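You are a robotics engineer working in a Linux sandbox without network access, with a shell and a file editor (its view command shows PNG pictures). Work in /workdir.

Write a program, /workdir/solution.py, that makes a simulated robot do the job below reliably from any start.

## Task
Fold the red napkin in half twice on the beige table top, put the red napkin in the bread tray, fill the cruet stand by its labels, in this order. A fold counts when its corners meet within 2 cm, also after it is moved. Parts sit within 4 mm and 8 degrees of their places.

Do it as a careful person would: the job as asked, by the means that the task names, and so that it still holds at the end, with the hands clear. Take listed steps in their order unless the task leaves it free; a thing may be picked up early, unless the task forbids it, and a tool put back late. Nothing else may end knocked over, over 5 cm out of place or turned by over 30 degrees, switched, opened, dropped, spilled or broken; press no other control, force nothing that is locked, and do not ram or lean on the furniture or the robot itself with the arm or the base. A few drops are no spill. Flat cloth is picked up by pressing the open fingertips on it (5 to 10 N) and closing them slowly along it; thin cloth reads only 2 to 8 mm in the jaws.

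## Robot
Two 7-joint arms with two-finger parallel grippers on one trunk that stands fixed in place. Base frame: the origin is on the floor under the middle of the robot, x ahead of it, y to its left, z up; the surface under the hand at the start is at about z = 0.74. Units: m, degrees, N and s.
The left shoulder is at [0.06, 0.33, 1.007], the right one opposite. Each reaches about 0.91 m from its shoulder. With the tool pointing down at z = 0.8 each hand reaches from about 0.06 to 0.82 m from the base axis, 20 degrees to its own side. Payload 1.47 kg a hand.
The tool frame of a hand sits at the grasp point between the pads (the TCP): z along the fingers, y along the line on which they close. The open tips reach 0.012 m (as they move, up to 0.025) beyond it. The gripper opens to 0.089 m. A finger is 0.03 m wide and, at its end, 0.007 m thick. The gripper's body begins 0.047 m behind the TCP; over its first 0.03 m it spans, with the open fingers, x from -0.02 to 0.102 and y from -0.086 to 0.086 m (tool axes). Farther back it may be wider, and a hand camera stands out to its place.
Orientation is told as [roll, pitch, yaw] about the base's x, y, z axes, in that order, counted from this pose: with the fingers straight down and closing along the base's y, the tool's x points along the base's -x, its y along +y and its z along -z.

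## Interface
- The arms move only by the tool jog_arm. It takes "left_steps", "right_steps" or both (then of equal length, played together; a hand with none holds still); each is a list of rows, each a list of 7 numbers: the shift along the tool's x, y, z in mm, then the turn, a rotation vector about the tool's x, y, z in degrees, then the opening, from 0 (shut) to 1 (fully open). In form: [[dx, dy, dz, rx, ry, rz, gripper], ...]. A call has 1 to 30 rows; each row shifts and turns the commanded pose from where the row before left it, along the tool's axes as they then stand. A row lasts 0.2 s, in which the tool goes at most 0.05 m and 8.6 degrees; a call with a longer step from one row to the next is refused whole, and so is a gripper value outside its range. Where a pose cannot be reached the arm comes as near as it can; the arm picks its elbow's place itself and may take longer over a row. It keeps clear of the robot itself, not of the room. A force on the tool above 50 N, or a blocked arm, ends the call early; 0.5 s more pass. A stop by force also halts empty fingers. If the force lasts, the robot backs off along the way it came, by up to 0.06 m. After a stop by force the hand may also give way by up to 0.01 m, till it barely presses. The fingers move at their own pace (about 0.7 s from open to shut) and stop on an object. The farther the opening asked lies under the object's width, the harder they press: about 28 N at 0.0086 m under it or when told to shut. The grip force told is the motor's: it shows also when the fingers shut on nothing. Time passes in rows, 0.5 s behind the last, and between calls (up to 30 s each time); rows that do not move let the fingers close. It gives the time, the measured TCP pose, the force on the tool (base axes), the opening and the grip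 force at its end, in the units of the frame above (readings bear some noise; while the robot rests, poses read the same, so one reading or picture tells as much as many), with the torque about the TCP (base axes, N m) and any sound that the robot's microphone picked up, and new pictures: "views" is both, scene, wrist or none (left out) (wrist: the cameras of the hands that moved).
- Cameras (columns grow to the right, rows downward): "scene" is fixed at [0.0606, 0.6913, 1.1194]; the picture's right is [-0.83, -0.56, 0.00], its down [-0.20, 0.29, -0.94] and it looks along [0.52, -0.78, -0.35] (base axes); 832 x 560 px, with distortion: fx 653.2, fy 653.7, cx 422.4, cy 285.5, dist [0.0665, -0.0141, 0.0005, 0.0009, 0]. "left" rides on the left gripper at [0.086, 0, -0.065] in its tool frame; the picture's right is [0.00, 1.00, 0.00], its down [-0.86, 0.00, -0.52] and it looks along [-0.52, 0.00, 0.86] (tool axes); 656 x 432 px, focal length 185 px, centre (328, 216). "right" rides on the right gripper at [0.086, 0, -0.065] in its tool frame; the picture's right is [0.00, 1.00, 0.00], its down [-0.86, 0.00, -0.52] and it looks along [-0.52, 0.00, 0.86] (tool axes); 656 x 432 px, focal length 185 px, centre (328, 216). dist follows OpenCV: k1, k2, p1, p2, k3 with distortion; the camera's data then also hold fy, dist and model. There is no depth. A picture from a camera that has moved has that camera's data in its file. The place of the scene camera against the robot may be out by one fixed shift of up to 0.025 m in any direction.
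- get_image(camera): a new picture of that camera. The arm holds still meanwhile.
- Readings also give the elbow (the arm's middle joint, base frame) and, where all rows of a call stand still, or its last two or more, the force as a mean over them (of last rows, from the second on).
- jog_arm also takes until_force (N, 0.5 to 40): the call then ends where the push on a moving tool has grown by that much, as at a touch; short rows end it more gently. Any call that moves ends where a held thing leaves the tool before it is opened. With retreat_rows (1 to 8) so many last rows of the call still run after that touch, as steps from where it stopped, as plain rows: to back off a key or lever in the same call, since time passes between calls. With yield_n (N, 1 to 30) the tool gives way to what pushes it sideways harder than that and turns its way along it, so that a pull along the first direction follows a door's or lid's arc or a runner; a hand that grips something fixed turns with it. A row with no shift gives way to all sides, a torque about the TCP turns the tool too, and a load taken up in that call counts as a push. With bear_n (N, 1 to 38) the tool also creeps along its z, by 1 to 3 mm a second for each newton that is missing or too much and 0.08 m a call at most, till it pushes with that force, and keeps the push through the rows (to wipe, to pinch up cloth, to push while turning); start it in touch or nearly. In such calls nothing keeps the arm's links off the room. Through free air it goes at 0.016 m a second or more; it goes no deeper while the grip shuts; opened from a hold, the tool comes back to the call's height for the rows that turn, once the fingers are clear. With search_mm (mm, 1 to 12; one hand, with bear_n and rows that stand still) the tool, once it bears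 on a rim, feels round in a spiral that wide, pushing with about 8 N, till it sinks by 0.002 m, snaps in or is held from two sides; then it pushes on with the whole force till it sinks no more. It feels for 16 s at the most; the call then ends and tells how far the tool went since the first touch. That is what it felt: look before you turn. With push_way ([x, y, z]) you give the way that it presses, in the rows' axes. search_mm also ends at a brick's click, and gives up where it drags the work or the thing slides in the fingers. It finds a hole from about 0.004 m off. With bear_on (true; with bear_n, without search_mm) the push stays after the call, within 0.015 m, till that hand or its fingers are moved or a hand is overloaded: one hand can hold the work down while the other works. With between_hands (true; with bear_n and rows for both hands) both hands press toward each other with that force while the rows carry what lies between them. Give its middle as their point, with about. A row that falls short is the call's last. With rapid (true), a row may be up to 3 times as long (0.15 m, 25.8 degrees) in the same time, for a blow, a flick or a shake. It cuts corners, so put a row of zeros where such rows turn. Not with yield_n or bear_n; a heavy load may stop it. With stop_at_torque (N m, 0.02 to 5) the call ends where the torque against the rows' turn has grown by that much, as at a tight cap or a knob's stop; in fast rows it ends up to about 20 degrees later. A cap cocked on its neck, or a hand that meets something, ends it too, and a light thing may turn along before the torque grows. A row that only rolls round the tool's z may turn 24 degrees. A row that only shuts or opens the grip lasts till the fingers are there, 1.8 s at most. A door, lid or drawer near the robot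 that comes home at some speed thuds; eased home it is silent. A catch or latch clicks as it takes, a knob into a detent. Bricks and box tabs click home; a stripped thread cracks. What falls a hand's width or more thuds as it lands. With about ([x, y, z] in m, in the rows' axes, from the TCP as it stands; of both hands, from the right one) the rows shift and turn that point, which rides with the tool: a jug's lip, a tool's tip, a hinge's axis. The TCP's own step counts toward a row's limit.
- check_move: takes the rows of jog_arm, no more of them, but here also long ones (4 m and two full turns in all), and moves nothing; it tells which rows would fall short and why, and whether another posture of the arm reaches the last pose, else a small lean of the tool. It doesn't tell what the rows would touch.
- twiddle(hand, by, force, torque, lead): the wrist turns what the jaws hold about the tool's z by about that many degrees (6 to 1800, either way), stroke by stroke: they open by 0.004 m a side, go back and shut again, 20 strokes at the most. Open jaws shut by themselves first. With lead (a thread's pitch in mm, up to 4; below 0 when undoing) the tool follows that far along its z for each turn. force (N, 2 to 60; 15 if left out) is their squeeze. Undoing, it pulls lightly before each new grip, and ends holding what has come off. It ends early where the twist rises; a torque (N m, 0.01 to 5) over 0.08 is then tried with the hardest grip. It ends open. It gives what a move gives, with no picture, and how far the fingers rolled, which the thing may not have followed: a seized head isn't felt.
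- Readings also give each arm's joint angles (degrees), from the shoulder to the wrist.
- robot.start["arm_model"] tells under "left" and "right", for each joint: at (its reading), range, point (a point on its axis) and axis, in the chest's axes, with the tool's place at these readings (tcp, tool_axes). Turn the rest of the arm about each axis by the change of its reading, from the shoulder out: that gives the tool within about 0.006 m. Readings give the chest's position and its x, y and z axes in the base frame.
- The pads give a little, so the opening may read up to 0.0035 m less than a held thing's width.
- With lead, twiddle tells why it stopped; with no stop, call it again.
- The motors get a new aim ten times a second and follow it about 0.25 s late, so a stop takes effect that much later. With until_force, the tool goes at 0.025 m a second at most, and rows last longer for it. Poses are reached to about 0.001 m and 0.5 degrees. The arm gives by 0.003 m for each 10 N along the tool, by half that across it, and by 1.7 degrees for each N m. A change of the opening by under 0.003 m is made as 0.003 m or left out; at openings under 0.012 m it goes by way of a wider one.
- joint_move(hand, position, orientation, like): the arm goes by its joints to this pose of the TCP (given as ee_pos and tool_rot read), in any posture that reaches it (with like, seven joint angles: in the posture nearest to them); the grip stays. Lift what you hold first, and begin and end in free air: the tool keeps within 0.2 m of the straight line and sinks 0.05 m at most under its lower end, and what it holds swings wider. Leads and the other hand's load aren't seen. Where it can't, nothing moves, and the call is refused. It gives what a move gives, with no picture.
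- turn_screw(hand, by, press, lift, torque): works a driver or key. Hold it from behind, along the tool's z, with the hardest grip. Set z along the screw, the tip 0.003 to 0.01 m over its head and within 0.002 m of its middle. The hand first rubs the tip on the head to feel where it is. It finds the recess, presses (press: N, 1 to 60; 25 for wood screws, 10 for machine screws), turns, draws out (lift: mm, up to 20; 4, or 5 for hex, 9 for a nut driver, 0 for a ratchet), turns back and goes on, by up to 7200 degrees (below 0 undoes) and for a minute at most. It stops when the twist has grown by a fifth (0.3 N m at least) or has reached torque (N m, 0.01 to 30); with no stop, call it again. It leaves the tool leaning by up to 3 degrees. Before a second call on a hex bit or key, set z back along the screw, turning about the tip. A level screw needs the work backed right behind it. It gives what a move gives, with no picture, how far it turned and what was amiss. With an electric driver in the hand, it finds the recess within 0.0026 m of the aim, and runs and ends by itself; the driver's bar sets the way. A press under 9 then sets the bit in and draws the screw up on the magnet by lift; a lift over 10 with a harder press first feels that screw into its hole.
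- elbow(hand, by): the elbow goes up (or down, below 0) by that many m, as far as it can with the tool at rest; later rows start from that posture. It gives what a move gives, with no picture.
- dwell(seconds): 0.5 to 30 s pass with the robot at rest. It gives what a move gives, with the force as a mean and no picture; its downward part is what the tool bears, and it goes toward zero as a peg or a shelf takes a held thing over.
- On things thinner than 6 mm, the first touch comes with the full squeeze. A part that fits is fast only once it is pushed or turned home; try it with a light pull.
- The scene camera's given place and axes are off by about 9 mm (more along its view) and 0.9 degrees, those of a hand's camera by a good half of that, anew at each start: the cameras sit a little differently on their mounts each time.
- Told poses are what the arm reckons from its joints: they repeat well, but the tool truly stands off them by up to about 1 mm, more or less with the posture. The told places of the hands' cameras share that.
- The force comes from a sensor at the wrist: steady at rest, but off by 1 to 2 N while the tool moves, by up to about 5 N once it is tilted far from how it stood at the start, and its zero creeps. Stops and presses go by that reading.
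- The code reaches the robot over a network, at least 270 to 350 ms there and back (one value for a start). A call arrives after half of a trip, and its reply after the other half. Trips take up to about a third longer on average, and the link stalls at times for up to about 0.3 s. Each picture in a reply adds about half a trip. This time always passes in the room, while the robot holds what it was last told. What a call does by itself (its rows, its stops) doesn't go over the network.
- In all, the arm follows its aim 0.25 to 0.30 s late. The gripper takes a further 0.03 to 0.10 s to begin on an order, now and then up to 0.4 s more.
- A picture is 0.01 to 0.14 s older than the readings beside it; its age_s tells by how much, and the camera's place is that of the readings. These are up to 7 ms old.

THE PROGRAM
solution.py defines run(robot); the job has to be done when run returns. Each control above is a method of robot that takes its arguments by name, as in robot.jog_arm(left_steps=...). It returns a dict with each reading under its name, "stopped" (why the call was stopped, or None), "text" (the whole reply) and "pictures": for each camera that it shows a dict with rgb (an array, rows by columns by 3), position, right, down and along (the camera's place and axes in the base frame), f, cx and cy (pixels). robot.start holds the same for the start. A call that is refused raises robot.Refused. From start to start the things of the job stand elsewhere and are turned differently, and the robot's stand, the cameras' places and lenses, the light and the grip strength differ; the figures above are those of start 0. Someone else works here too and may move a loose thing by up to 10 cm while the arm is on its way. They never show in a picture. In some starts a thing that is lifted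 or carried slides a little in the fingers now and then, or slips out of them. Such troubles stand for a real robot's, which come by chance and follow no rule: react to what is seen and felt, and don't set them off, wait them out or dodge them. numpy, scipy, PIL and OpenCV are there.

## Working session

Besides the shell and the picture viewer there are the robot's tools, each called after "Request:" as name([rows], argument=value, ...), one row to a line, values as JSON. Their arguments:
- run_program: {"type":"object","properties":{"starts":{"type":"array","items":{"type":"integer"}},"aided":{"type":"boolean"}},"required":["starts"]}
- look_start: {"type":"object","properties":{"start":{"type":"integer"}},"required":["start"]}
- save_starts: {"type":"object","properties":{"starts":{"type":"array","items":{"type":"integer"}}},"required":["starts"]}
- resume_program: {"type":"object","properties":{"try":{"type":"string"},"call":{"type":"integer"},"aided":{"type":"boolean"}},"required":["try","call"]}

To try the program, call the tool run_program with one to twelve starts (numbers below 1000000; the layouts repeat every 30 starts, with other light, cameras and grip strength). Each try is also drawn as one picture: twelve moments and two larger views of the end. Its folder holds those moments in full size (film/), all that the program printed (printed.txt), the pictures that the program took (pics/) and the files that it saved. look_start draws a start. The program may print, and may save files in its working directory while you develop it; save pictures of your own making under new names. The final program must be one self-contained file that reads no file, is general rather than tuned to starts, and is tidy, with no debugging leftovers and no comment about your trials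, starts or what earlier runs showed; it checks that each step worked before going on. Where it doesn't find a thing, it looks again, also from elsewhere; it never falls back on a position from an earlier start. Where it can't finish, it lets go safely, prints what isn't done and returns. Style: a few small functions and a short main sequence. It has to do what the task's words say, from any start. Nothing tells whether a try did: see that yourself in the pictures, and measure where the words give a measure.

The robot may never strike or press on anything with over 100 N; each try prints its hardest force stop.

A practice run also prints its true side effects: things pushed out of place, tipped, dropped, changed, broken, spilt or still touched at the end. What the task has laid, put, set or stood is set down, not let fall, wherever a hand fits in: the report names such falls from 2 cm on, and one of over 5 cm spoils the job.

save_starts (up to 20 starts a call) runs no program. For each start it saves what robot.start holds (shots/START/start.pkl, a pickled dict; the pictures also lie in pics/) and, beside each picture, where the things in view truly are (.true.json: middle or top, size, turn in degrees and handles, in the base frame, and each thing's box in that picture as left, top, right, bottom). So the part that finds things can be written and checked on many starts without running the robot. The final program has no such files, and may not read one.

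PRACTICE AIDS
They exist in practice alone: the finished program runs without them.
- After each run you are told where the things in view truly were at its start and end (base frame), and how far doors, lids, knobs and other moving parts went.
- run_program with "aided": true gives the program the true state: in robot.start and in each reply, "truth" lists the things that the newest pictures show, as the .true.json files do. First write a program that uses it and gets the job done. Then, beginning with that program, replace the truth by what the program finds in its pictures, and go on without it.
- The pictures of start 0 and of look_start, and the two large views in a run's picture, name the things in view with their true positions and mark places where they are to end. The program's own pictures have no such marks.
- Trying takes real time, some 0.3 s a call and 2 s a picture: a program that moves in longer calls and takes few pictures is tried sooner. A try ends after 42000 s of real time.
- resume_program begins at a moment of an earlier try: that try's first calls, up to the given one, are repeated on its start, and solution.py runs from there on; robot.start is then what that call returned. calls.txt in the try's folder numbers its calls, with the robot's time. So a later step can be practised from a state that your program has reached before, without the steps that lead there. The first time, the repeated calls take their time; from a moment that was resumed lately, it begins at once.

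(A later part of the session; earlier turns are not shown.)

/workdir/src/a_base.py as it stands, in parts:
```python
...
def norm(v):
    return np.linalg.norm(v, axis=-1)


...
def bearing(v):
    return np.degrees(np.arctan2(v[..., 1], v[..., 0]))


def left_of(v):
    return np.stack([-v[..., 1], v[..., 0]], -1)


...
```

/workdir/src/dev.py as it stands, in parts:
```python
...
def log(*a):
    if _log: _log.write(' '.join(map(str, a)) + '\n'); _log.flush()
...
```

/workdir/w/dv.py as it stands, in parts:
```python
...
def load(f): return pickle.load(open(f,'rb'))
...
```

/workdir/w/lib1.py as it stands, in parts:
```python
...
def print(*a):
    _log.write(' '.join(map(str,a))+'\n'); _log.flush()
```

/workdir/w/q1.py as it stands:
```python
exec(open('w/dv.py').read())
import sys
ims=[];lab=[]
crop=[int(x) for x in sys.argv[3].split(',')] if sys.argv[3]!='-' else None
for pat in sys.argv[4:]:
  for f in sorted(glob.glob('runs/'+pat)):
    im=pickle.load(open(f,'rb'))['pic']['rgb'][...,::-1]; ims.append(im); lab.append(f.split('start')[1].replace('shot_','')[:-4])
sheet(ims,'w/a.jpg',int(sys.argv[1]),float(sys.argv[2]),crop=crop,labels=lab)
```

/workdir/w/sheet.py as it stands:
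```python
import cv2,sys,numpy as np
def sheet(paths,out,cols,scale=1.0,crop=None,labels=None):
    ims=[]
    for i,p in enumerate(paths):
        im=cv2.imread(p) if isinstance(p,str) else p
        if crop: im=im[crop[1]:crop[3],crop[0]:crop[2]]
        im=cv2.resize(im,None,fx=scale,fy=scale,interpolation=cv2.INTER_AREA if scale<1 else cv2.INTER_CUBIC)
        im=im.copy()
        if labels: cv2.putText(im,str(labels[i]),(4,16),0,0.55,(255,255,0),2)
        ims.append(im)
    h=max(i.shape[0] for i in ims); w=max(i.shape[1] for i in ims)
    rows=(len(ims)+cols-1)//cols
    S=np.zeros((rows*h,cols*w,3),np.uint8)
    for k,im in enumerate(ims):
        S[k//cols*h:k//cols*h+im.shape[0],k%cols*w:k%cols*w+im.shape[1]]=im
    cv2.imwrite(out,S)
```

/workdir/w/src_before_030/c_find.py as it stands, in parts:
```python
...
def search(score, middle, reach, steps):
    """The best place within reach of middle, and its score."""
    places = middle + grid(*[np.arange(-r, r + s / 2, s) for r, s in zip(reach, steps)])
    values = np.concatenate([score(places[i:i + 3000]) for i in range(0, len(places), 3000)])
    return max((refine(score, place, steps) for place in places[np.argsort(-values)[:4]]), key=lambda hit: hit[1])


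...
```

View /workdir/w/a.jpg

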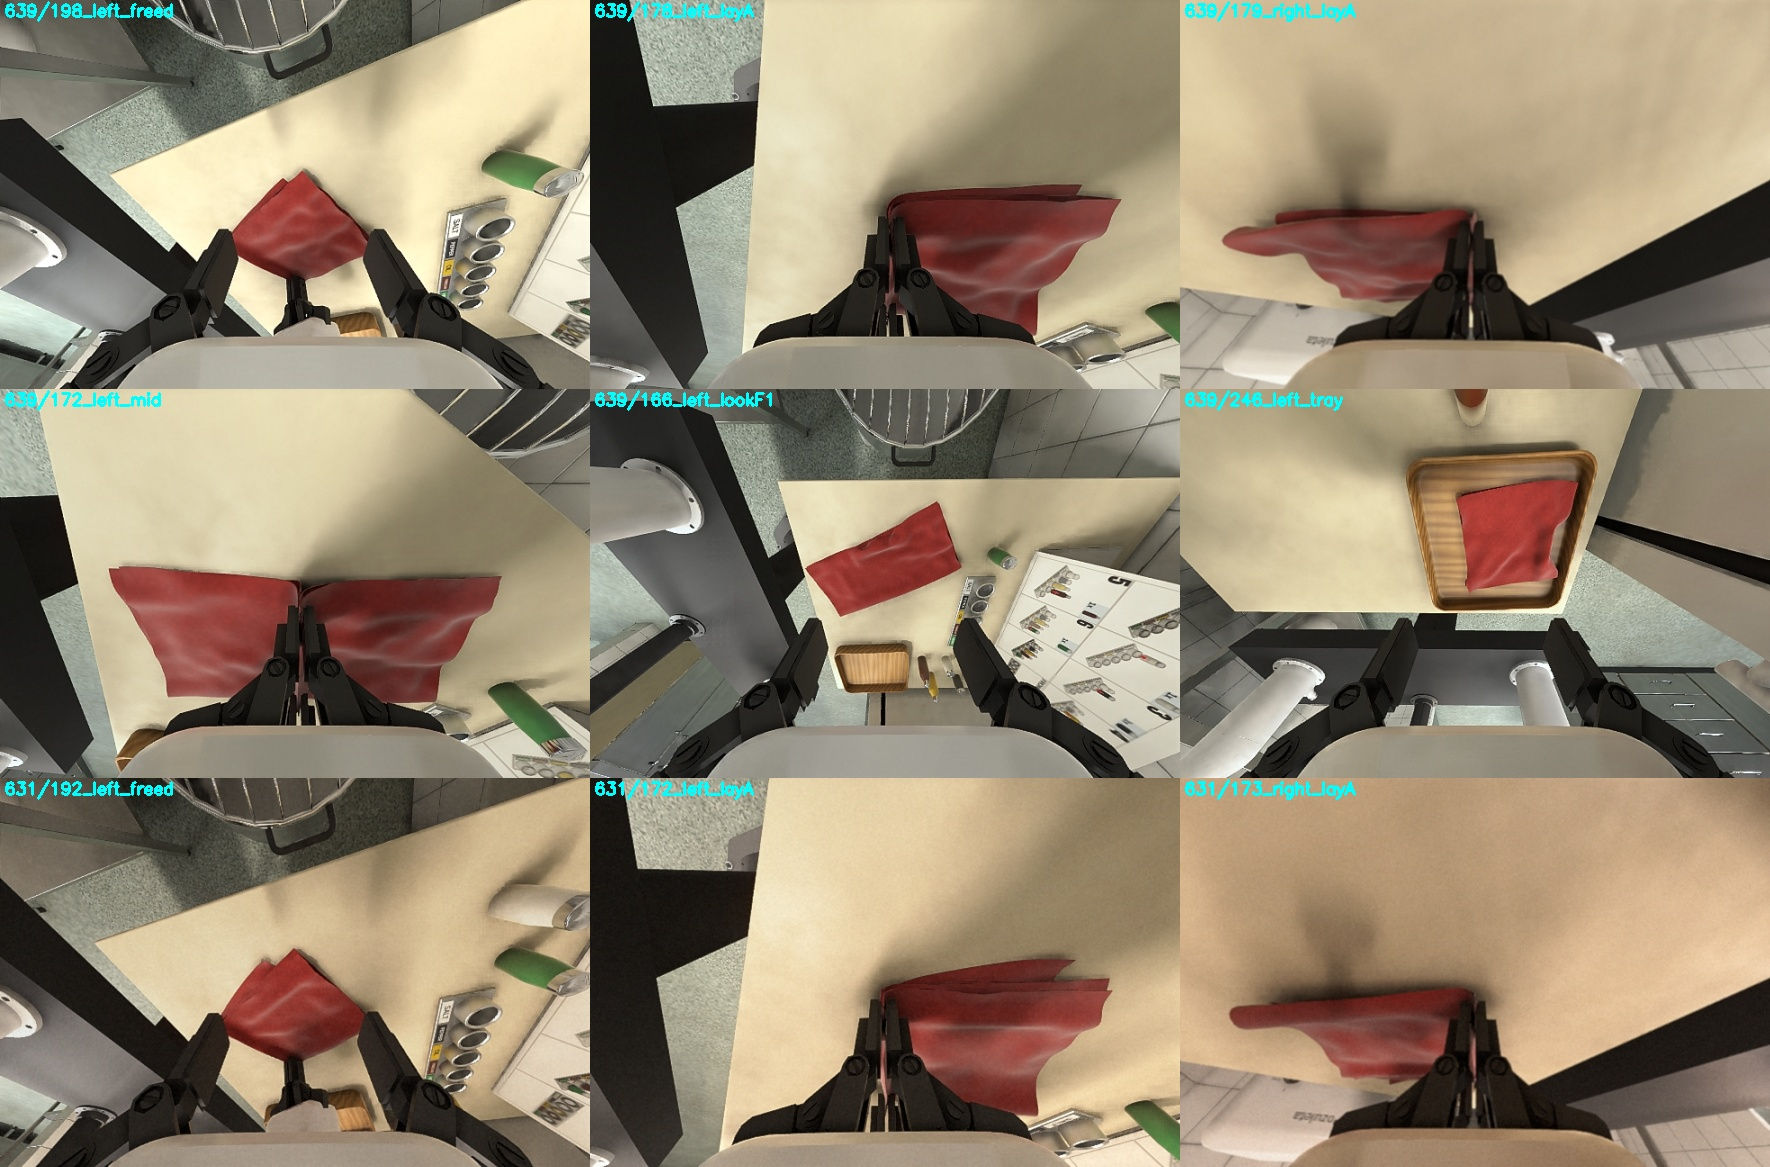

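```bash
cd /workdir; cat w/g2.py; cat w/g3.py | head -40; python3 - <<'E'
import pickle
R=pickle.load(open('w/rounds.pkl','rb')); print(type(R),len(R)); x=R[0] if isinstance(R,list) else next(iter(R.items())); print(str(x)[:700])
E
sed -n '/ROUND 5/,/ROUND 6/p' runs/030_start630/log.txt | cut -c1-150; sed -n '105,125p' runs/030_start630/calls.txt
```

```text
exec(open('w/dv.py').read())
import ast
rows=[]
def ideal(n):
    corners,normals,levels=n.corners(),[],[]
    for a,b in zip(corners,np.roll(corners,-1,0)):
        ends=n.outline[norm(n.outline-(a+np.outer([.25,.75],b-a))[:,None]).argmin(1)]
        normals.append(left_of(unit(ends[1]-ends[0]))); levels.append(normals[-1]@ends[0])
    return np.array([np.linalg.lstsq([normals[i-1],normals[i]],[levels[i-1],levels[i]])[0] for i in range(4)])
for run in runs('027*')+runs('028*')+runs('029*')+runs('030*'):
    if run[-3:] in ('641','655'): continue
    L=open(run+'/log.txt').read().split('\n'); R=[]
    for i,l in enumerate(L):
        m=re.match(r'ROUND (\w+) call (\d+) area ([\d.]+)',l)
        if m:
            fs=sorted(glob.glob(f'{run}/shot_{int(m[2])-1:03d}_left*')+glob.glob(f'{run}/shot_{int(m[2]):03d}_right*'))
            R.append(dict(k=m[1],area=float(m[3]),fs=fs,pair=None,w=[]))
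        elif l.startswith('pair') and R and R[-1]['pair'] is None:
            a=re.findall(r'\[([^]]*)\]',l)
            if len(a)==2: R[-1]['pair']=(l.split()[1]=='True',[np.array(x.split(),float) for x in a])
        elif ' pinched ' in l and R and len(R[-1]['w'])<2:
            R[-1]['w'].append(float(l.split()[-1])); R[-1].setdefault('pp',[]).append(np.array(re.findall(r'\[([^]]*)\]',l)[0].split(),float))
    for r in R:
        if len(r['fs'])==2:
            vs=[view_of(f) for f in r['fs']]; r['c']=np.array(vs[-1].truth['red napkin']['own_corners']); r['T']=vs[0].T
            try: r['n']=Napkin(vs,r['T']+(-.175,.17))
            except Failed: continue
            r['flaw']=norm(r['c'][:,None]-at_height(ideal(r['n']),.741)).min(1); r['outline']=r['n'].outline; del r['n']
    rows.append((run.split('/')[-1],R))
pickle.dump(rows,open('w/rounds.pkl','wb')); print(sum(len(R) for _,R in rows))
exec(open('w/dv.py').read())
rows=load('w/rounds.pkl'); out=[]; free=[]
for name,R in rows:
    for a,b in zip(R,R[1:]):
        if 'flaw' in a and 'flaw' in b and a['pair'] and a['pair'][0] and b['area']>.85 and b['k'].isdigit() and b['k']!='0' and len(a['w'])==2:
            P=np.array([p[:2] for p in a['pp']]); held=[]
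            for j in (0,1):
                al=unit(P[1-j]-P[j]); i=norm(a['c'][:,:2]-P[j]).argmin(); d=P[j]-a['c'][i,:2]
                if norm(d)<.07: held.append(i); out.append((1e3*d@al,1e3*abs(d@left_of(al)),1e4*a['w'][j],1e3*a['flaw'][i]*(a['area']>.85),1e3*b['flaw'][i],int(name[:3]),int(name.split('start')[1]),a['area']))
            for i in set(range(4))-set(held): free.append((1e3*a['flaw'][i] if a['area']>.85 else -1,1e3*b['flaw'][i],int(name[:3])))
o=np.array(out); print(len(o))
for nm,col,edges in (('inset',0,(-30,0,8,12,16,20,25,70)),('depth',1,(0,20,30,35,40,45,70)),('w',2,(0,22,26,35,200)),('flaw before',3,(-1,.01,6,10,15,25,200)),('run',5,(26,27,28,29,30))):
    print(nm,*[f'({a},{b}]: n{(m:=(o[:,col]>a)&(o[:,col]<=b)).sum()} med{np.median(o[m,4]):.0f} >12:{(o[m,4]>12).mean():.2f} |' for a,b in zip(edges,edges[1:]) if ((o[:,col]>a)&(o[:,col]<=b)).any()])
f=np.array(free)
print('free',*[f'({a},{b}]: n{(m:=(f[:,0]>a)&(f[:,0]<=b)).sum()} med{np.median(f[m,1]):.0f} >12:{(f[m,1]>12).mean():.2f} |' for a,b in zip((-2,0,6,12,25),(0,6,12,25,200))])
print('free by run',*[f'{r}: n{(m:=(f[:,2]==r)).sum()} med{np.median(f[m,1]):.0f} >12:{(f[m,1]>12).mean():.2f} |' for r in (27,28,30)])
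<class 'list'> 46
('027_start248', [{'k': '0', 'area': 0.203, 'fs': ['/workdir/runs/027_start248/shot_009_left_look0.pkl', '/workdir/runs/027_start248/shot_010_right_look0.pkl'], 'pair': (False, [array([  0.42,   0.15,   0.77, 132.93,   0.  ,   0.  ]), array([ 4.60e-01, -4.00e-02,  7.70e-01, -9.57e+01,  0.00e+00,  0.00e+00])]), 'w': [0.0029, 0.0019], 'pp': [array([  0.42 ,   0.145,   0.783, 132.7  ,  -0.22 ,  -0.203]), array([ 4.5600e-01, -4.2000e-02,  7.8200e-01, -9.5999e+01,  3.7700e-01,
       -2.4100e-01])], 'c': array([[0.389, 0.176, 0.745],
       [0.433, 0.081, 0.74 ],
       [0.526, 0.013, 0.741],
       [0.428, 0.127, 0.794]]), 'T': array([ 0.66, -0.05]), 'flaw': array([0.02257276, 0.11687438, 0.0929
ROUND 5 call 91 area 0.979 [0.324 0.326 0.305 0.302] [0.003 0.004 0.009 0.007]
  NAP  [[0.65, 0.3, 0.741], [0.65, -0.032, 0.745], [0.326, -0.02, 0.742], [0.339, 0.293, 0.746]] top 0.761 mm [311 313 324 332 450 455]
pair True False [ 0.36  0.27  0.77 87.72  0.    0.  ] [  0.35  -0.01   0.77 -92.28   0.     0.  ]
#94 t220.9 wall2035 pinched left [ 0.378  0.268  0.783 87.801  0.292 -0.211] q [-16.  -6.  29. 159.   6.  26.  94.] F [-0.2, 0.0, 0.1] w 0.0024
#94 t220.9 wall2035 pinched right [  0.363  -0.007   0.782 -92.1     0.193  -0.207] q [ 44.  14.   3. 134.  -2.  32. 140.] F [-0.7, -0.4, 0.7] w 0.001
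#96 t224.9 wall2094 hang left [ 0.682  0.259  1.071 89.701 -0.299  0.202] q [ -5.  38.  23.  48. -14.  96. 102.] F [-0.3, -0.2, -0.2] w 0.0024
#96 t224.9 wall2094 hang right [  0.676  -0.026   1.071 -90.124  13.749   6.836] q [ 28.  33.  -3.  59.   2.  73. 116.] F [-0.7, -0.3, 0.4] w 0.0019
  NAP hang [[0.71, 0.289, 0.754], [0.693, -0.038, 0.757], [0.682, -0.038, 1.045], [0.673, 0.279, 1.038]] top 1.062 mm [287 288 317 327 424 439]
#97 t229.7 wall2149 laid left [ 0.363  0.257  0.769 90.201  0.301 -0.199] q [-12.  -4.  26. 162.   5.  22. 100.] F [-0.3, -0.1, -0.2] w 0.0024
#97 t229.7 wall2149 laid right [  0.36   -0.022   0.771 -90.1     0.      0.2  ] q [ 43.  14.   2. 138.  -1.  29. 136.] F [-0.4, -0.1, 0.4] w 0.0019
ROUND 6 call 102 area 1.022 [0.32  0.322 0.313 0.318] [0.007 0.003 0.004 0.007]
105 249.6 s jog_arm
106 254.6 s jog_arm
107 254.8 s get_image
108 259.6 s jog_arm
109 259.9 s get_image
110 260.4 s get_image
111 263.0 s jog_arm
112 263.3 s get_image
113 263.8 s get_image
114 267.1 s jog_arm
115 268.6 s jog_arm
116 272.5 s jog_arm
117 272.8 s get_image
118 273.2 s get_image
119 273.8 s get_image
120 276.4 s jog_arm
121 281.3 s jog_arm
122 282.3 s jog_arm
123 282.6 s get_image
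124 284.9 s jog_arm
125 287.1 s joint_move
```

```bash
cd /workdir; cat > w/g4.py <<'E'
exec(open('w/dv.py').read())
rows=load('w/rounds.pkl')
from collections import Counter
def kind(r,i):
    c=r['c'][i]; d=-cv2.pointPolygonTest(np.float32(r['outline']),tuple(map(float,c[:2])),True); z=1e3*(c[2]-.74); f=1e3*r['flaw'][i]
    if f<12: return 'ok'
    if z>6: return 'up'
    if z>2.5: return 'top'
    return 'under' if d<-.005 else 'edge'
def side(r):
    c=r['c'][:,:2]; o=np.argsort(bearing(c-c.mean(0))); return np.sign(np.sum(left_of(c[1]-c[0])@(c[2]-c[0])))
C=Counter()
for name,R in rows:
    s=[]
    for a,b in zip(R,R[1:]):
        if 'flaw' in a and 'flaw' in b and a['pair'] and a['area']>.85 and b['area']>.85 and b['k'].isdigit() and len(a['w'])==2:
            P=np.array([p[:2] for p in a['pp']]); held=[norm(a['c'][:,:2]-p).argmin() for p in P]
            for i in range(4): C[('held' if i in held else 'free',kind(a,i),kind(b,i))]+=1
    print(name,' | '.join(('+' if side(r)>0 else '-')+' '.join(kind(r,i)[:2]+('%.0f'%(1e3*r['flaw'][i]))+('*' if r['pair'] and len(r['w'])==2 and i in [norm(r['c'][:,:2]-p[:2]).argmin() for p in r['pp']] else '') for i in range(4)) for r in R if 'flaw' in r and r['area']>.85))
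for k in sorted(C): print(k,C[k])
E
python3 w/g4.py | grep -v '[0-9] $'
```

```text
027_start248 -ok3* ok4 ed59 ok9* | -ok5 ok4 ed13 ok4
027_start255 +ok6 up56* up41* ok8 | +ok11* up46 up40 ok6* | +ok3 ok4 ok3 ok4
027_start259 -ok2 ok10 ed13 ok6
027_start278 -ok4 ok3 ok10 un20 | -ok4 ok5 ok12* ed21* | -ok6* ok3* ok2 ed13 | -ok5 ok2 ok5 ed16
027_start285 -ok7 ok3 ok3 ok2
027_start289 +ok8* up55 ok8 ok8* | +ok11* up37 ok4 ok10* | +to20* up38 ok6 ed15*
027_start308 -ok11 ok10 ok6 ok2 | -ok9 ok8 ok5 ok5
027_start315 +ok4 ok7 ed28 ok5 | +ok2 ok7 ed22 ok3
027_start319 +ok7 ed22 ok5 ok9 | +ok7 ed15 ok5 ok5
027_start338 +ed22 ok9 ok9 ok5
027_start345 -ok7 ok9 ok1 ok5
027_start349 -ok1 ok8 ok6 ok3
028_start368 +ok4 ed15 ok3 ok10 | +ok5 ed14 ok3 ok6
028_start375 -ok7 ok8 ok3 ok4 | -ok6 ok6 ok7 ok5
028_start379 -ok11 ok10 ok6 un65 | -ed53 ok7* ok10* un55 | -ok7 ed15 ok6 ok4
028_start398 -ok8 ok9 ok4 ok6
028_start405 -ok6 ok8 ok3 ok7 | -ok6 ok7 ok10 ed15
028_start409 +up24 ok6 up19* up37* | +up18* ok7* up33 up38 | +ok7 ok7 ok9 to19 | +ed16 ok10 ok10 ok12
028_start428 -ok11* ok8 up75 ok10* | -ok5 ok6 up13 ok2
028_start435 -ok8 ok5 ok4 ok5 | -ok8 ok5 ok7 ok3
028_start439 -ok9 un27 un35 ok6 | -ok5 un19 un34* ok6* | -ok4 ok2 un42 ok3
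028_start458 -ok10 ok6 ed27 ok8 | -ok7* ok8 ed33 ok9* | -ok6 ok10 up14 ok10 | -to13 ok8 up13 ok9
028_start465 -ok5 ok5 un84 ed12 | -ok6* ok7 un88 ok5* | -ok1 ok7 ed12 ok11
028_start469 -ed20 ok5 ok4 ok5 | -ed22* ok9 ok5 ok8* | -un24 ok7 ok2 ok4 | -un30 ok4 ok1 ok1
030_start630 -ok8 ok6 ok2* up16* | -ok7 ok3 ok4* ok10*
030_start631 +ed23 ok5* ok12* ed14 | +ok7* ok5 ok5 ok5* | +ok5 ok7* ok5* ok5
030_start633 -ok10 ed17 ok9* ok10* | -ok6* up17* ok6 ok12 | -ed14 up24* ok5* ok9 | -ed42* up34 ok4 up15* | -un14 up31* ok3* ok4 | -up23 up37 ok3* up13*
030_start635 -to35 ed12 ok11* ed49* | -ok9* ok9* ok3 to24 | -ok5 ok10 ok5* ok9*
030_start639 -ok8* ok11 up15 ok2* | -ok2* ok6 ok9 ok6*
030_start647 -ok3* ok6 ok10 ok8* | -ok3* ok1 ok12 ed26*
030_start650 -up14* ok6 ed13 ok6* | -ok10* ok6 ok3 ok4* | -ok3 un62 ok3* ok5* | -ok4 un24 ok6 ed20 | -ok5* un20 ok5 ed20* | -ok5 un23 ok4 un60 | -ok9* un20* ok5 un59 | -up13 un20 ok6* ed62* | -ed26* ok2* ok3 ed31 | -up14 un18 ok5* un54*
('free', 'edge', 'edge') 3
('free', 'edge', 'ok') 5
('free', 'edge', 'under') 1
('free', 'edge', 'up') 2
('free', 'ok', 'ok') 33
('free', 'ok', 'under') 1
('free', 'ok', 'up') 2
('free', 'top', 'ok') 2
('free', 'under', 'edge') 2
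('free', 'under', 'ok') 3
('free', 'under', 'under') 2
('free', 'under', 'up') 1
('free', 'up', 'edge') 1
('free', 'up', 'ok') 4
('free', 'up', 'top') 1
('free', 'up', 'up') 5
('held', 'edge', 'edge') 2
('held', 'edge', 'top') 1
('held', 'edge', 'under') 3
('held', 'edge', 'up') 1
('held', 'ok', 'edge') 5
('held', 'ok', 'ok') 40
('held', 'ok', 'top') 1
('held', 'ok', 'under') 1
('held', 'ok', 'up') 1
('held', 'under', 'under') 2
('held', 'up', 'ok') 4
('held', 'up', 'up') 7
```

```bash
cd /workdir; ls runs/0{28,29,30}*/shot_*t_mid.pkl runs/029*/shot_*t_{pinched,ridge}*.pkl 2>/dev/null| wc -l; ls runs/029_start*/ | sed 's/shot_[0-9]*_//' | sort | uniq -c | sort -rn | head -20;  python3 w/q1.py 3 1.3 100,140,556,330 '030*/shot_*t_mid.pkl'; grep -h -E 'SHRINK|^MID' runs/030*/log.txt | cut -c1-60
```

```text
10
     45 right_stand.pkl
     43 left_stand.pkl
     37 right_survey5.pkl
     37 left_survey5.pkl
     31 right_pepper-low.pkl
     31 right_pepper-done.pkl
     27 left_salt-low.pkl
     27 left_salt-done.pkl
     24 left_cal.pkl
     21 right_vinegar-low.pkl
     21 right_vinegar-done.pkl
     16 left_herbs-low.pkl
     16 left_herbs-done.pkl
     15 right_survey34.pkl
     15 left_survey34.pkl
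     12 solution.py
     12 right_cal.pkl
     12 printed.txt
     12 pics
     12 mount_right.npy
MID left [0.293 0.138] [0.589 0.279] [[0.511, 0.062], [0.443
MID left [0.296 0.171] [0.594 0.318] [[0.511, 0.11], [0.444,
SHRINK 0.003 [[ 0.165  0.012]
MID left [0.306 0.169] [0.595 0.328] [[0.525, 0.113], [0.449
SHRINK 0.032 [[ 0.148  0.021]
MID left [0.337 0.148] [0.629 0.295] [[0.556, 0.076], [0.484
SHRINK 0.027 [[ 0.151  0.019]
MID left [0.289 0.181] [0.579 0.318] [[0.502, 0.104], [0.437
SHRINK 0.027 [[ 0.15   0.029]
MID left [0.343 0.233] [0.638 0.362] [[0.556, 0.15], [0.491,
```

View /workdir/w/a.jpg

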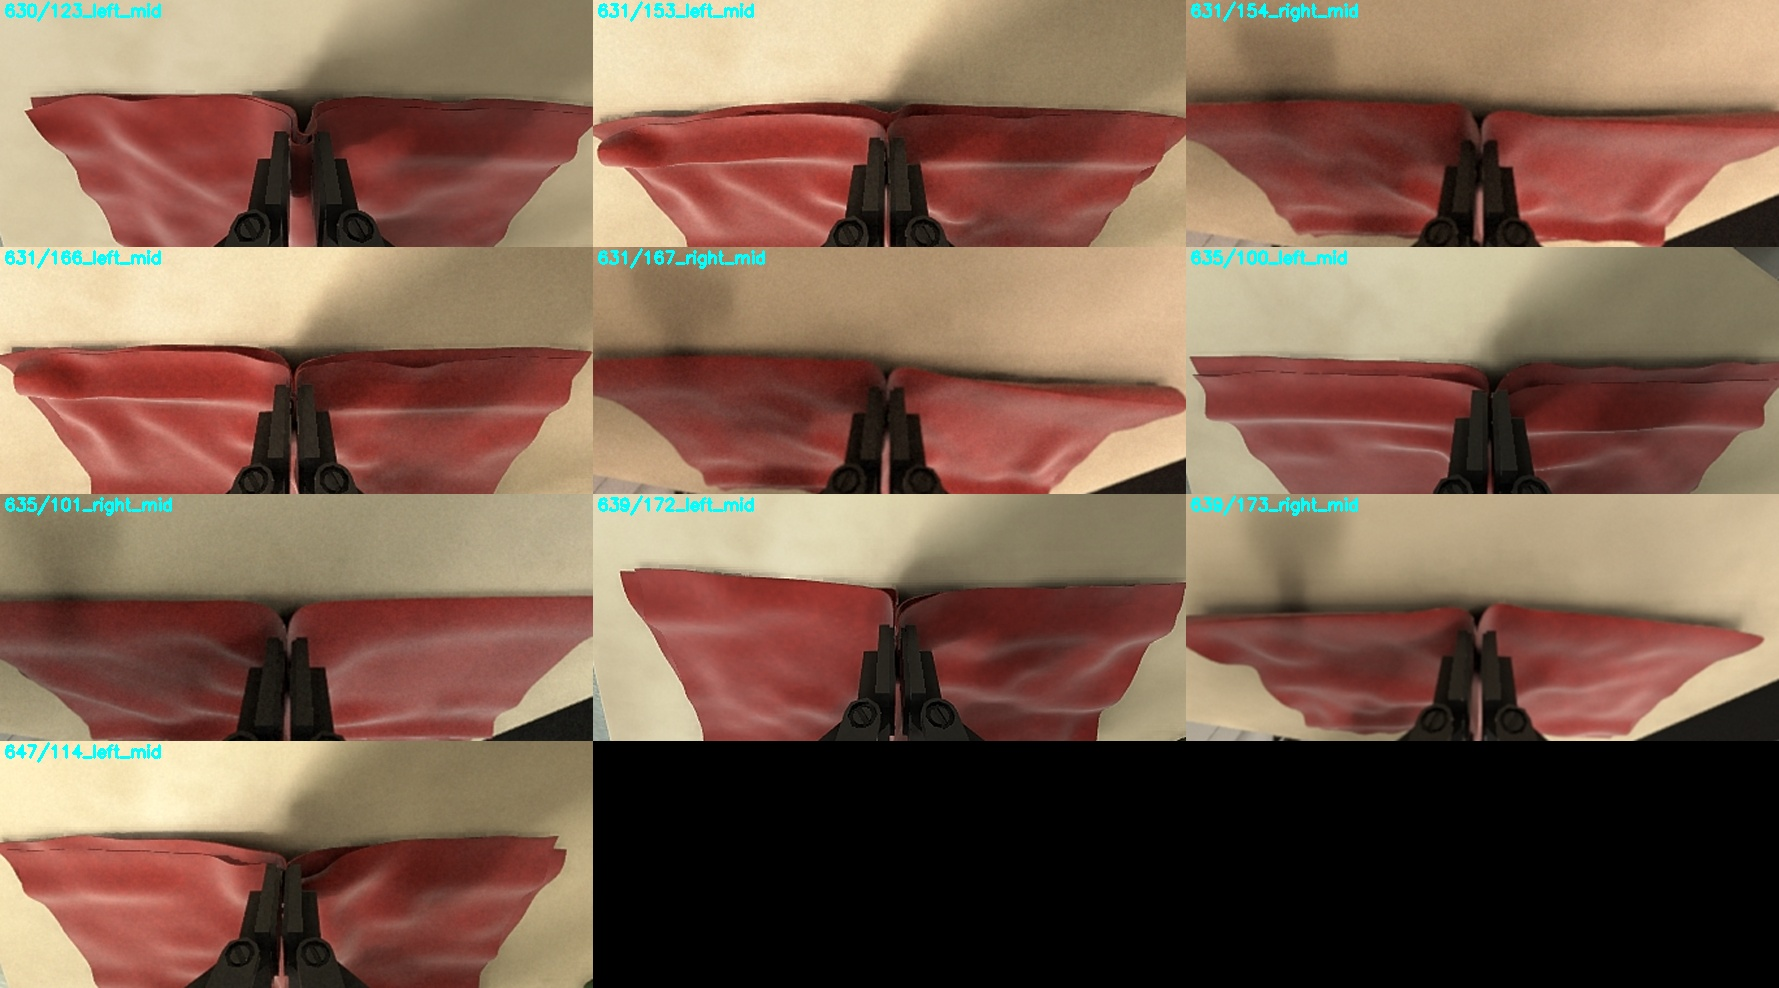

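```bash
cd /workdir; ls -la --time-style=full-iso w/f_cloth* | cut -c30-; grep -n 'def ' w/f_cloth_mid.py w/f_cloth_drape.py w/f_cloth_old.py | cut -c1-150; sed -n '/^def fold/,/^def put/p' w/f_cloth_mid.py | head -70; for r in 010 011 012 018 025 026 027 028; do f=$(ls -d runs/${r}_* | head -1); echo $r $(grep -o '^def [a-z_]*fold[a-z_]*' $f/solution.py | tr '\n' ' '); done
```

```text
1 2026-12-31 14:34:57.472049247 +0000 w/f_cloth_026.py
6 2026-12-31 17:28:33.011568538 +0000 w/f_cloth_027.py
1 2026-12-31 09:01:00.278024940 +0000 w/f_cloth_drape.py
0 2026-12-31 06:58:41.962479077 +0000 w/f_cloth_mid.py
5 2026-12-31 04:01:51.876416451 +0000 w/f_cloth_old.py
w/f_cloth_mid.py:10:def in_reach(arm, pose, level=False):
w/f_cloth_mid.py:20:def hold_poses(rig, holds, place, z, line, level=False):
w/f_cloth_mid.py:25:def hand_spin(arm, at, axis, turn, goal):
w/f_cloth_mid.py:33:def room_to_pinch(scene, pose):
w/f_cloth_mid.py:40:def hands_apart(poses):
w/f_cloth_mid.py:45:def pinch(rig, poses, opening=PINCH_WIDTH, force=7, least=0.0006):
w/f_cloth_mid.py:62:def let_go(rig, hands, opening=PINCH_WIDTH):
w/f_cloth_mid.py:66:def carry(rig, holds, stops):
w/f_cloth_mid.py:72:def lay(rig, holds, lines, end, side, length, floor=0.0, clear=0.025):
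w/f_cloth_mid.py:91:def hem_spots(napkin, first, last, way):
w/f_cloth_mid.py:99:def lifting_pairs(napkin, free_side):
w/f_cloth_mid.py:124:def plan_pinches(rig, scene, choices):
w/f_cloth_mid.py:143:def shake_out(rig, scene, pairs, turn_over):
w/f_cloth_mid.py:168:def line_holds(rig, ends, inset, turn=0, leans=(0, 0)):
w/f_cloth_mid.py:177:def widened(holds, by):
w/f_cloth_mid.py:181:def diagonals(corners):
w/f_cloth_mid.py:185:def side_lengths(corners):
w/f_cloth_mid.py:189:def pull_square(rig, corners, extra):
w/f_cloth_mid.py:200:def spread(rig, scene):
w/f_cloth_mid.py:221:def first_fold(rig, scene, napkin, free_side):
w/f_cloth_mid.py:232:def second_fold(rig, scene, napkin, crease_side):
w/f_cloth_mid.py:247:def put_in_tray(rig, scene, end, line):
w/f_cloth_drape.py:12:def in_reach(arm, pose, level=False):
w/f_cloth_drape.py:22:def hold_poses(rig, holds, place, z, line, level=False):
w/f_cloth_drape.py:27:def hand_spin(arm, at, axis, turn, goal):
w/f_cloth_drape.py:35:def room_to_pinch(scene, pose, opening=PINCH_WIDTH):
w/f_cloth_drape.py:42:def hands_apart(poses):
w/f_cloth_drape.py:47:def pinch(rig, poses, layers=1, outward=vec(0, 0)):
w/f_cloth_drape.py:73:def let_go(rig, hands, layers=1, outward=vec(0, 0)):
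w/f_cloth_drape.py:84:def carry(rig, holds, stops):
w/f_cloth_drape.py:90:def hoist(rig, holds, lines, place, z):
w/f_cloth_drape.py:99:def lay(rig, holds, lines, end, side, length):
w/f_cloth_drape.py:112:def hem_spots(napkin, first, last, way):
w/f_cloth_drape.py:120:def lifting_pairs(napkin, free_side):
w/f_cloth_drape.py:145:def plan_pinches(rig, scene, choices):
w/f_cloth_drape.py:164:def shake_out(rig, scene, pairs):
w/f_cloth_drape.py:191:def side_lengths(corners):
w/f_cloth_drape.py:195:def clean_edge(napkin, free_side):
w/f_cloth_drape.py:208:def spread(rig, scene):
w/f_cloth_drape.py:224:def edge_pinch(rig, ends, layers, goal_line):
w/f_cloth_drape.py:236:def widened(holds, by):
w/f_cloth_drape.py:240:def free_corners(rig, place, way):
w/f_cloth_drape.py:250:def fold(rig, scene, ends, layers, goal_line):
w/f_cloth_drape.py:282:def short_end(rig, scene, napkin):
w/f_cloth_drape.py:284:    def strain(ends):
w/f_cloth_drape.py:293:def put_in_tray(rig, scene, napkin, hem_way, open_way):
w/f_cloth_old.py:9:def in_reach(arm, point, spin, level=False):
w/f_cloth_old.py:18:def hand_spin(arm, at, axis, turn, goal):
w/f_cloth_old.py:26:def room_to_pinch(scene, pose):
w/f_cloth_old.py:32:def hands_apart(poses):
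w/f_cloth_old.py:37:def pinch(rig, poses):
w/f_cloth_old.py:50:def let_go(rig, hands):
w/f_cloth_old.py:54:def carry(rig, holds, stops):
w/f_cloth_old.py:60:def lay(rig, holds, end, way, length, floor=0.0):
w/f_cloth_old.py:73:def hem_pairs(napkin, free_side):
w/f_cloth_old.py:89:def tip_pairs(napkin):
w/f_cloth_old.py:99:def plan_pinches(rig, scene, choices):
w/f_cloth_old.py:118:def shake_out(rig, scene, pairs):
w/f_cloth_old.py:141:def side_lengths(corners):
w/f_cloth_old.py:145:def spread(rig, scene):
w/f_cloth_old.py:161:def first_fold(rig, scene, napkin, free_side):
w/f_cloth_old.py:173:def second_fold(rig, scene, napkin):
w/f_cloth_old.py:184:def put_in_tray(rig, scene, napkin):
010
011 def fold_test
012 def first_fold def second_fold
018 def first_fold def second_fold
025 def fold
026 def first_fold def second_fold
027 def fold def second_fold
028 def fold def second_fold
```

```bash
cd /workdir; sed -n '45,90p;168,262p' w/f_cloth_mid.py; python3 w/sum.py '012*' 1 | sed 's/ #[0-9]*//g' | cut -c1-700;  python3 w/sum.py '018*' 1 | sed 's/ #[0-9]*//g' | cut -c1-700
```

```text
def pinch(rig, poses, opening=PINCH_WIDTH, force=7, least=0.0006):
    """Pinch up the cloth at each hand's pose and lift it a little; lets go again unless all hands hold enough."""
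    if any(pose is None for pose in poses.values()):
        return False
    if not rig.move({hand: [dict(to=pose + (0, 0, 0.08, 0, 0, 0), opening=opening), dict(to=pose, rows=3)]
                     for hand, pose in poses.items()}, step=0.048):
        rig.move({hand: dict(opening=0, rows=round(opening / 0.007)) for hand in poses}, bear_n=force)
        rig.move({hand: dict(by=(0, 0, 0.02)) for hand in poses})
        peek(rig, 'pinched', *(poses if force > 7 else ()))
        widths = vec(*map(rig.width, poses))
        if (least < widths).all() and (widths < 0.02).all():
            return True
        rig.move({hand: dict(by=(0, 0, -0.018)) for hand in poses})
    let_go(rig, poses)
    return False


def let_go(rig, hands, opening=PINCH_WIDTH):
    rig.move({hand: [dict(opening=opening, rows=4), {}, dict(by=(0, 0, 0.07), rows=2)] for hand in hands})


def carry(rig, holds, stops):
    """Take the held cloth through (place, height, line, rows) stops."""
    poses = [(hold_poses(rig, holds, place, z, line), rows) for place, z, line, rows in stops]
    return rig.move({hand: [dict(to=pose[hand], rows=rows) for pose, rows in poses] for hand in holds}, step=0.048)


def lay(rig, holds, lines, end, side, length, floor=0.0, clear=0.025):
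    """Lift cloth that will hang by this length, turn it from one line to the other, and lay it down as far as end.

    The hands move to the right of the line, or with side -1 to its left.
    """
    way, touch = side * heading(lines[1] - 90), TABLE_Z + 0.002 + floor + length
    start, here = end - (length - 0.01) * way, np.mean([rig.pose(hand)[:2] for hand in holds], 0)
    over, line = start - (0.03 if floor < 0.004 else 0) * way, lines[1]
    stops = [(here + share * (over - here), touch + clear - 0.1 * (1 - share) * (length > 0.2),
              lines[0] + share * (line - lines[0]), 3) for share in (0.2, 0.6, 1)]
    carry(rig, holds, stops + [(over, touch + clear, line, 3)])
    peek(rig, 'hang', 'scene')
    low = PINCH_Z + 0.002 + floor
    carry(rig, holds, [(start + 0.02 * way, touch - 0.012, line, 3),
                       (end - 0.02 * way, low + 0.012, line, round(length / 0.025)), (end, low, line, 2)])
    peek(rig, 'laid', *holds)
    let_go(rig, holds, PINCH_WIDTH if floor < 0.004 else 0.026)


def line_holds(rig, ends, inset, turn=0, leans=(0, 0)):
    """Middle, bearing and holds for pinching along the line between two ends, each hand inset from its end."""
    left, right = sorted(ends, key=lambda end: -end @ (0.2, 1))
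    line, holds = wrap(bearing(left - right), 90), {}
    for (hand, arm), end, lean in zip(rig.arms.items(), (left, right), leans):
        holds[hand] = (arm.sign * (norm(left - right) / 2 - inset), hand_spin(arm, end, line, turn, end) - line, lean)
    return (left + right) / 2, line, holds


def widened(holds, by):
    return {hand: (offset + by / 2 * np.sign(offset), spin, lean) for hand, (offset, spin, lean) in holds.items()}


def diagonals(corners):
    return norm(corners[:2] - corners[2:])


def side_lengths(corners):
    return norm(np.roll(corners, -1, 0) - corners)


def pull_square(rig, corners, extra):
    """Stretch the shorter diagonal of a napkin that lies askew."""
    middle, line, holds = line_holds(rig, corners[diagonals(corners).argmin()::2], 0.035)
    if pinch(rig, hold_poses(rig, holds, middle, PINCH_Z, line, level=True)):
        pull = np.ptp(diagonals(corners)) / 2
        for by, z in ((pull + extra, PINCH_Z + 0.015), (pull, PINCH_Z + 0.002)):
            carry(rig, widened(holds, by), [(middle, z, line, 3)])
            peek(rig, 'pull'); nap()
        let_go(rig, holds)


def spread(rig, scene):
    """Work the napkin open until it lies flat and square; returns it and the side of the edge that hung free."""
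    chance, free_side, best, nearly, pulls = np.random.default_rng(0), 0, 0, 0, 0
    for k in range(ROUNDS):
        rig.robot.tag = f'look{k}'
        napkin = look_at_napkin(rig, scene.table + SPREAD_AT)
        corners = napkin.corners()
        log('ROUND', k, 'call', rig.robot.calls, 'area', round(napkin.area, 3), side_lengths(corners), diagonals(corners)); nap()
        if napkin.area > 0.93 and np.abs(side_lengths(corners) - SIDE + 0.004).max() < 0.015:
            if np.ptp(diagonals(corners)) < 0.012 or pulls > 1:
                return napkin, free_side or 1
            pull_square(rig, corners, 0.012 + 0.006 * pulls)
            pulls += 1
            continue
        doubt, best = 0.08 * (napkin.area < best + 0.03 and napkin.area < 0.8), max(best, napkin.area)
        pairs = sorted(lifting_pairs(napkin, free_side), key=lambda pair: doubt * chance.normal() - pair[0])
        nearly += napkin.area > 0.88
        free_side = shake_out(rig, scene, pairs, napkin.area > 0.88 and nearly % 3 == 0) or free_side
    raise Failed("the napkin does not lie flat")


def first_fold(rig, scene, napkin, free_side):
    """Lift the flat napkin by both ends of its middle line and lay it down doubled, the free edge underneath."""
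    corners = napkin.corners()
    across = unit(unit(corners[2] - corners[0]) + unit(corners[3] - corners[1]))
    ends = napkin.crossings(corners.mean(0) + 0.0035 * free_side * left_of(across), across)
    middle, line, holds = line_holds(rig, ends, 0.016, FOLD_LINE - bearing(across))
    if pinch(rig, hold_poses(rig, holds, middle, PINCH_Z, line, level=True)):
        end = scene.table + FOLD_AT + 0.08 * free_side * heading(FOLD_LINE - 90)
        lay(rig, widened(holds, 0.004), (line, FOLD_LINE), end, free_side, SIDE / 2)


def second_fold(rig, scene, napkin, crease_side):
    """Lift both layers of the doubled napkin by its middle line and lay it down doubled again; returns the holds."""
    corners = napkin.corners()
    along = unit(corners[1] + corners[2] - corners[0] - corners[3])
    ends = napkin.crossings(corners.mean(0) + 0.005 * along, left_of(along))
    middle, line, holds = line_holds(rig, ends, 0.019, leans=(0, 10) if crease_side > 0 else (-10, 0))
    least = (0.0027, 0.0006) if crease_side > 0 else (0.0006, 0.0027)
    for opening in OPENINGS:
        if pinch(rig, hold_poses(rig, holds, middle, PINCH_Z + LAYER, line, level=True), opening, 10, least):
            end = scene.table + FOLD_AT - 0.07 * heading(line - 90)
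            lay(rig, widened(holds, 0.003), (line, line), end, -1, SIDE / 2, LAYER)
            return end, line
    return None


def put_in_tray(rig, scene, end, line):
    """Lift the folded napkin by the middle of its crease and lay it in the tray."""
    rig.rest("right")
    holds, goal = {"left": (0, -180, 0)}, 180 + scene.tray[2]
    if pinch(rig, hold_poses(rig, holds, end + CREASE * heading(line - 90), PINCH_Z + 3 * LAYER, line, level=True), TRAY_OPEN, 10):
        lay(rig, holds, (line, goal), scene.tray[:2] - 0.065 * heading(goal - 90), -1, SIDE / 2, 0.008, 0.05)
012_start8  |R0 a0.202 T w32 w72  |R1 a0.425 H w20 w24  |R2 a0.957 H w16 w20  |R3 a0.944 H w20 w20  |R4 a0.939 H w24 w20  |R5 a0.919 H w20 w20 <run_path>.Failed: the napkin does not lie flat
012_start15  |R0 a0.204 T w32 w20  |R1 a0.339 H w20 w64  |R2 a0.778 H w15 w20  |R3 a0.929 H w20 w20  |R4 a0.965 H w20 w20  |R5 a0.983 w20 w20  |RF1 a0.515 w15 w888  |RF2 a0.288 w888 w24
012_start19  |R0 a0.221 T w17 w19  |R1 a0.353 T w19 w24  |R2 a0.35 T w24 w24  |R3 a0.365 T w24 w24  |R4 a0.37 H w19 w29  |R5 a0.71 H w19 w19 <run_path>.Failed: the napkin does not lie flat
012_start38  |R0 a0.213 T w61 w29  |R1 a0.367 H w20 w17  |R2 a0.794 H w20 w20  |R3 a1.016 w17 w17  |RF1 a0.51 w20 w887  |RF2 a0.269 w887 w20
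012_start45  |R0 a0.205 T w32 w24  |R1 a0.492 H w19 w19  |R2 a0.975 w16 w16  |RF1 a0.513 w16 w883  |RF2 a0.307 w883 w24
012_start49  |R0 a0.221 T w22 w19  |R1 a0.299 T w22 w30  |R2 a0.339 H w33 w19  |R3 a0.252 T w44 w22  |R4 a0.177 H w41 w19  |R5 a0.265 H w33 w19 <run_path>.Failed: the napkin does not lie flat
018_start68  |R0 a0.211 T w28 w21  |R1 a0.371 H w21 w16  |R2 a0.814 H w21 w21  |R3 a0.994 [317 326 d444/465] w21 w0 STOP:n row 1 (right hand): the force on the tool passed its limit at 56 N (  |R4 a0.971 [291 332 d439/456] H w21 w21  |R5 a1.006 [267 328 d416/463] H w21 w21  |R6 a0.994 [322 335 d461/464] w0 w21  |RF1 a1.028 [316 336 d462/463]
018_start75  |R0 a0.208 T w16 w19  |R1 a0.59 H w19 w19  |R2 a0.912 [278 323 d433/444] H w19 w19  |R3 a0.984 [289 322 d433/446] H w19 w12  |R4 a0.941 [289 329 d443/450] Hflip w19 w19  |R5 a0.918 H w16 w16  |R6 a0.852 H w19 w24  |R7 a0.927 [271 328 d425/429] H w16 w19 <run_path>.Failed: the napkin does not lie flat
018_start79 STOP:right hand): the arm was blocked; the commanded pose is now the measur STOP:right hand): the arm was blocked; the commanded pose is now the measur  |R0 a0.216 T w23 w16  |R1 a0.571 H w21 w21  |R2 a0.953 [295 321 d434/436] w12 w0  |R3 a0.986 [317 326 d447/463] w21 w21 hang[9 15] laid[11 14]  |RF1 a0.511 [11 14] SHORT [('left', array([  0.396,   0.167,   0.783, 115.2  ,   4.215,  - w37 w28 hang<9 14 25> laid<4 7 22>  |RF2 a0.268 <5 7 23> w28 w888 hang<23 34 65> laid<18 23 49> tray<18 21 52>
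018_start98  |R0 a0.208 T w27 w32  |R1 a0.585 H w20 w24  |R2 a0.927 [272 318 d427/427] H w20 w20  |R3 a0.949 [310 321 d428/464] w16 w16 hang[42 56] laid[18 31]  |RF1 a0.507 [18 29] w36 w27 hang<27 31 61> laid<21 25 58>  |RF2 a0.275 <21 22 55> w20 w888
018_start105  |R0 a0.2 T w53 w20  |R1 a0.347 T w11 w20  |R2 a0.265 T w24 w20  |R3 a0.626 [252 299 d377/407] T w24 w15  |R4 a0.373 T w24 w24  |R5 a0.56 T w29 w15  |R6 a0.312 H w20 w20  |R7 a0.915 [287 320 d423/432] H w24 w20 <run_path>.Failed: the napkin does not lie flat
018_start109  |R0 a0.22 T w24 w19  |R1 a0.336 H w24 w19  |R2 a0.714 H w19 w19  |R3 a1.01 [318 333 d452/464] w19 w19 hang[7 26] laid[19 22]  |RF1 a0.517 [19 21] w29 w104 hang<27 32 52> laid<18 27 69>  |RF2 a0.267 <18 27 67> w24 w883 hang<17 34 43> laid<15 15 53> tray<15 17 53>
```

```bash
cd /workdir; cat > w/g5.py <<'E'
import sys,glob,re,numpy as np,ast
np.set_printoptions(precision=0,suppress=True,linewidth=200)
norm=lambda v:np.linalg.norm(v,axis=-1)
for r in sorted(sum((glob.glob('runs/'+p) for p in sys.argv[1:]),[])):
    L=open(r+'/log.txt').read().split('\n')
    for i,l in enumerate(L):
        if l.startswith('targets'):
            t=np.array(ast.literal_eval(re.search(r'\[\[.*?\]\]',l)[0]))*1000
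            naps=[(m[1],np.array(ast.literal_eval(m[2]))*1000) for x in L[i:i+14] if (m:=re.match(r'  NAP (\w*) ?(\[\[.*\]\])',x))][:4]
            c=naps[0][1]; B=[np.where(c[:,2]<760,norm(c[:,:2]-p),1e9).argmin() for p in t]; T=[j for j in range(4) if j not in B]
            a=(t[0]-t[1])/norm(t[0]-t[1]); w=np.array([-a[1],a[0]]); w*=np.sign((t.mean(0)-c[T,:2].mean(0))@w); T.sort(key=lambda j:-c[j,:2]@a); ax=np.array([a,w]).T
            print(r[5:],l.split('span')[1][:14],' | '.join(f'{n}: B'+str(((c[B,:2]-t)@ax).ravel())+(' T-B'+str(((c[T,:2]-c[B,:2])@ax).ravel())+'z'+str(c[T,2]-740) if n!='half' else '') for n,c in naps[:3]).replace('.',''))
E
python3 w/g5.py '028*' '030*'
```

```text
028_start368  0.337 0.318 half: B[-3  7  4 -2] | laid: B[-4  7  4  2] T-B[  4 -20  -2 -16]z[1 3] | : B[-4  8  3  3] T-B[4 3 0 6]z[-4  0]
028_start375  0.327 0.318 half: B[-0 -1 -0  2] | laid: B[ 1 -6 -1 13] T-B[ -5 -20   3 -29]z[17  0] | : B[ 1 -3  2 16] T-B[-0  4  0 -2]z[ 1 -2]
028_start379  0.326 0.324 half: B[ -2   1   4 -11] | laid: B[-2 -2 -1  8] T-B[  0 -12  -3 -25]z[ 2 -3] | : B[-3  0  5 10] T-B[-0  9 -4 -5]z[ -4 -18]
028_start398  0.324 0.33 half: B[ 0  1 -2  3] | laid: B[ 0  0 -3 14] T-B[  1 -14   5 -30]z[3 1] | : B[ 1  4 -4 16] T-B[ 0 10  5 -4]z[-1 -2]
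028_start405  0.323 0.325 half: B[ 2  4 -2  1] | laid: B[ 1 -0 -3 12] T-B[ -2 -12   9 -27]z[4 1] | : B[ 0  5 -3 13] T-B[-3 11  6 -5]z[-1 -1]
028_start409  0.318 0.314 half: B[ 7 -8  1 -3] | laid: B[4 8 5 3] T-B[  0 -35  -8 -18]z[6 4] | : B[ 2 32  4  6] T-B[  1 -30  -4   6]z[8 4]
028_start428  0.324 0.32 half: B[  8 -13   3  -1] | laid: B[ 8  1  4 -0] T-B[ -4 -14  -7 -14]z[8 1] | : B[7 4 6 4] T-B[-3  9 -3 10]z[10  1]
028_start435  0.316 0.312 half: B[  2  -1 -10   4] | laid: B[  4  -4 -10  10] T-B[  4 -11   5 -30]z[ 2 -3] | : B[ 2  0 -9 11] T-B[ 1  9  4 -1]z[-5 -4]
028_start458  0.326 0.316 half: B[  2 -10  -1   3] | laid: B[  0 -11   2  -0] T-B[  1  -3  -4 -27]z[ 8 15] | : B[-1 -1  2 -2] T-B[ -0  15  -0 -11]z[12  3]
028_start465  0.331 0.319 half: B[-0 -2  1  2] | laid: B[-1  3  0  1] T-B[ -3 -16  -5 -15]z[7 1] | : B[-5 28  1  6] T-B[-0 -9 -3  7]z[11  1]Traceback (most recent call last):
  File "/workdir/w/g5.py", line 12, in <module>
    print(r[5:],l.split('span')[1][:14],' | '.join(f'{n}: B'+str(((c[B,:2]-t)@ax).ravel())+(' T-B'+str(((c[T,:2]-c[B,:2])@ax).ravel())+'z'+str(c[T,2]-740) if n!='half' else '') for n,c in naps[:3]).replace('.',''))
                                        ~~~~~~~~~~^^^^^^^^^^^^^^^^^^^^^^^^^^^^^^^^^^^^^^^^^^^^^^^^^^^^^^^^^^^^^^^^^^^^^^^^^^^^^^^^^^^^^^^^^^^^^^^^^^^^^^^^^^^^^^^^^^^^^^^^^^^^^^^^^^^^^^^^^^^^^^^^^^^
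  File "/workdir/w/g5.py", line 12, in <genexpr>
    print(r[5:],l.split('span')[1][:14],' | '.join(f'{n}: B'+str(((c[B,:2]-t)@ax).ravel())+(' T-B'+str(((c[T,:2]-c[B,:2])@ax).ravel())+'z'+str(c[T,2]-740) if n!='half' else '') for n,c in naps[:3]).replace('.',''))
                                                                                                         ~~~~~~~^~~~~~~~
ValueError: operands could not be broadcast together with shapes (3,2) (2,2) 
```

```bash
cd /workdir; sed -i 's/T=\[j for j in range(4) if j not in B\]/T=[j for j in range(4) if j not in B][:2]/' w/g5.py; python3 w/g5.py '030*'; python3 w/q1.py 4 1.0 100,120,556,380 '030_start63[0159]/shot_*t_laid.pkl' '030_start647/shot_*t_laid.pkl'
```

```text
030_start630  0.327 0.009 [ half: B[3 2 1 3] | laid: B[ 3 10 -0  4] T-B[ -1 -29  -2 -35]z[2 5] | : B[ 6 16  0 12] T-B[-2 -5 -1 -5]z[3 6]
030_start631  0.334 0.015 [ half: B[  1   1   2 -13] | laid: B[  1   5   2 -12] T-B[ -3 -22  -3 -19]z[2 6] | : B[ 1 13  2 -4] T-B[ -4  -1  -1 -14]z[4 5]
030_start635  0.33 0.004 [  half: B[-0 -5 -1  3] | laid: B[ 2 13 -0 17] T-B[ -1 -30  -4 -36]z[2 1] | : B[ 2 22 -0 22] T-B[ -2 -13  -3 -13]z[5 4]
030_start639  0.312 -0.015  half: B[10 -5 -3 -1] | laid: B[10 -0 -2  5] T-B[ -1 -16   9 -26]z[5 2] | : B[12  7 -2  8] T-B[-2  5  6  1]z[2 3]
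030_start647  0.32 -0.003 [ half: B[ 0  5 -0  1] | laid: B[ 1  2 -2 10] T-B[ -0 -20   0 -26]z[3 6] | : B[ 0 11 -6 17] T-B[ 1 -3  3 -6]z[3 4]
030_start650  0.235 -0.088  half: B[86 -8  0  0] | hang: B[  6 150 -22  64] T-B[ 16  -8 -31 -17]z[301 307] | half: B[85 -7 -1  1]
030_start650  0.234 -0.089  half: B[87 -8  0  0] | hang: B[ 135  114  323 -181] T-B[-17 -10 -18 -34]z[285 290] | : B[  21   96  284 -203] T-B[-250   74 -331   42]z[1 1]
```

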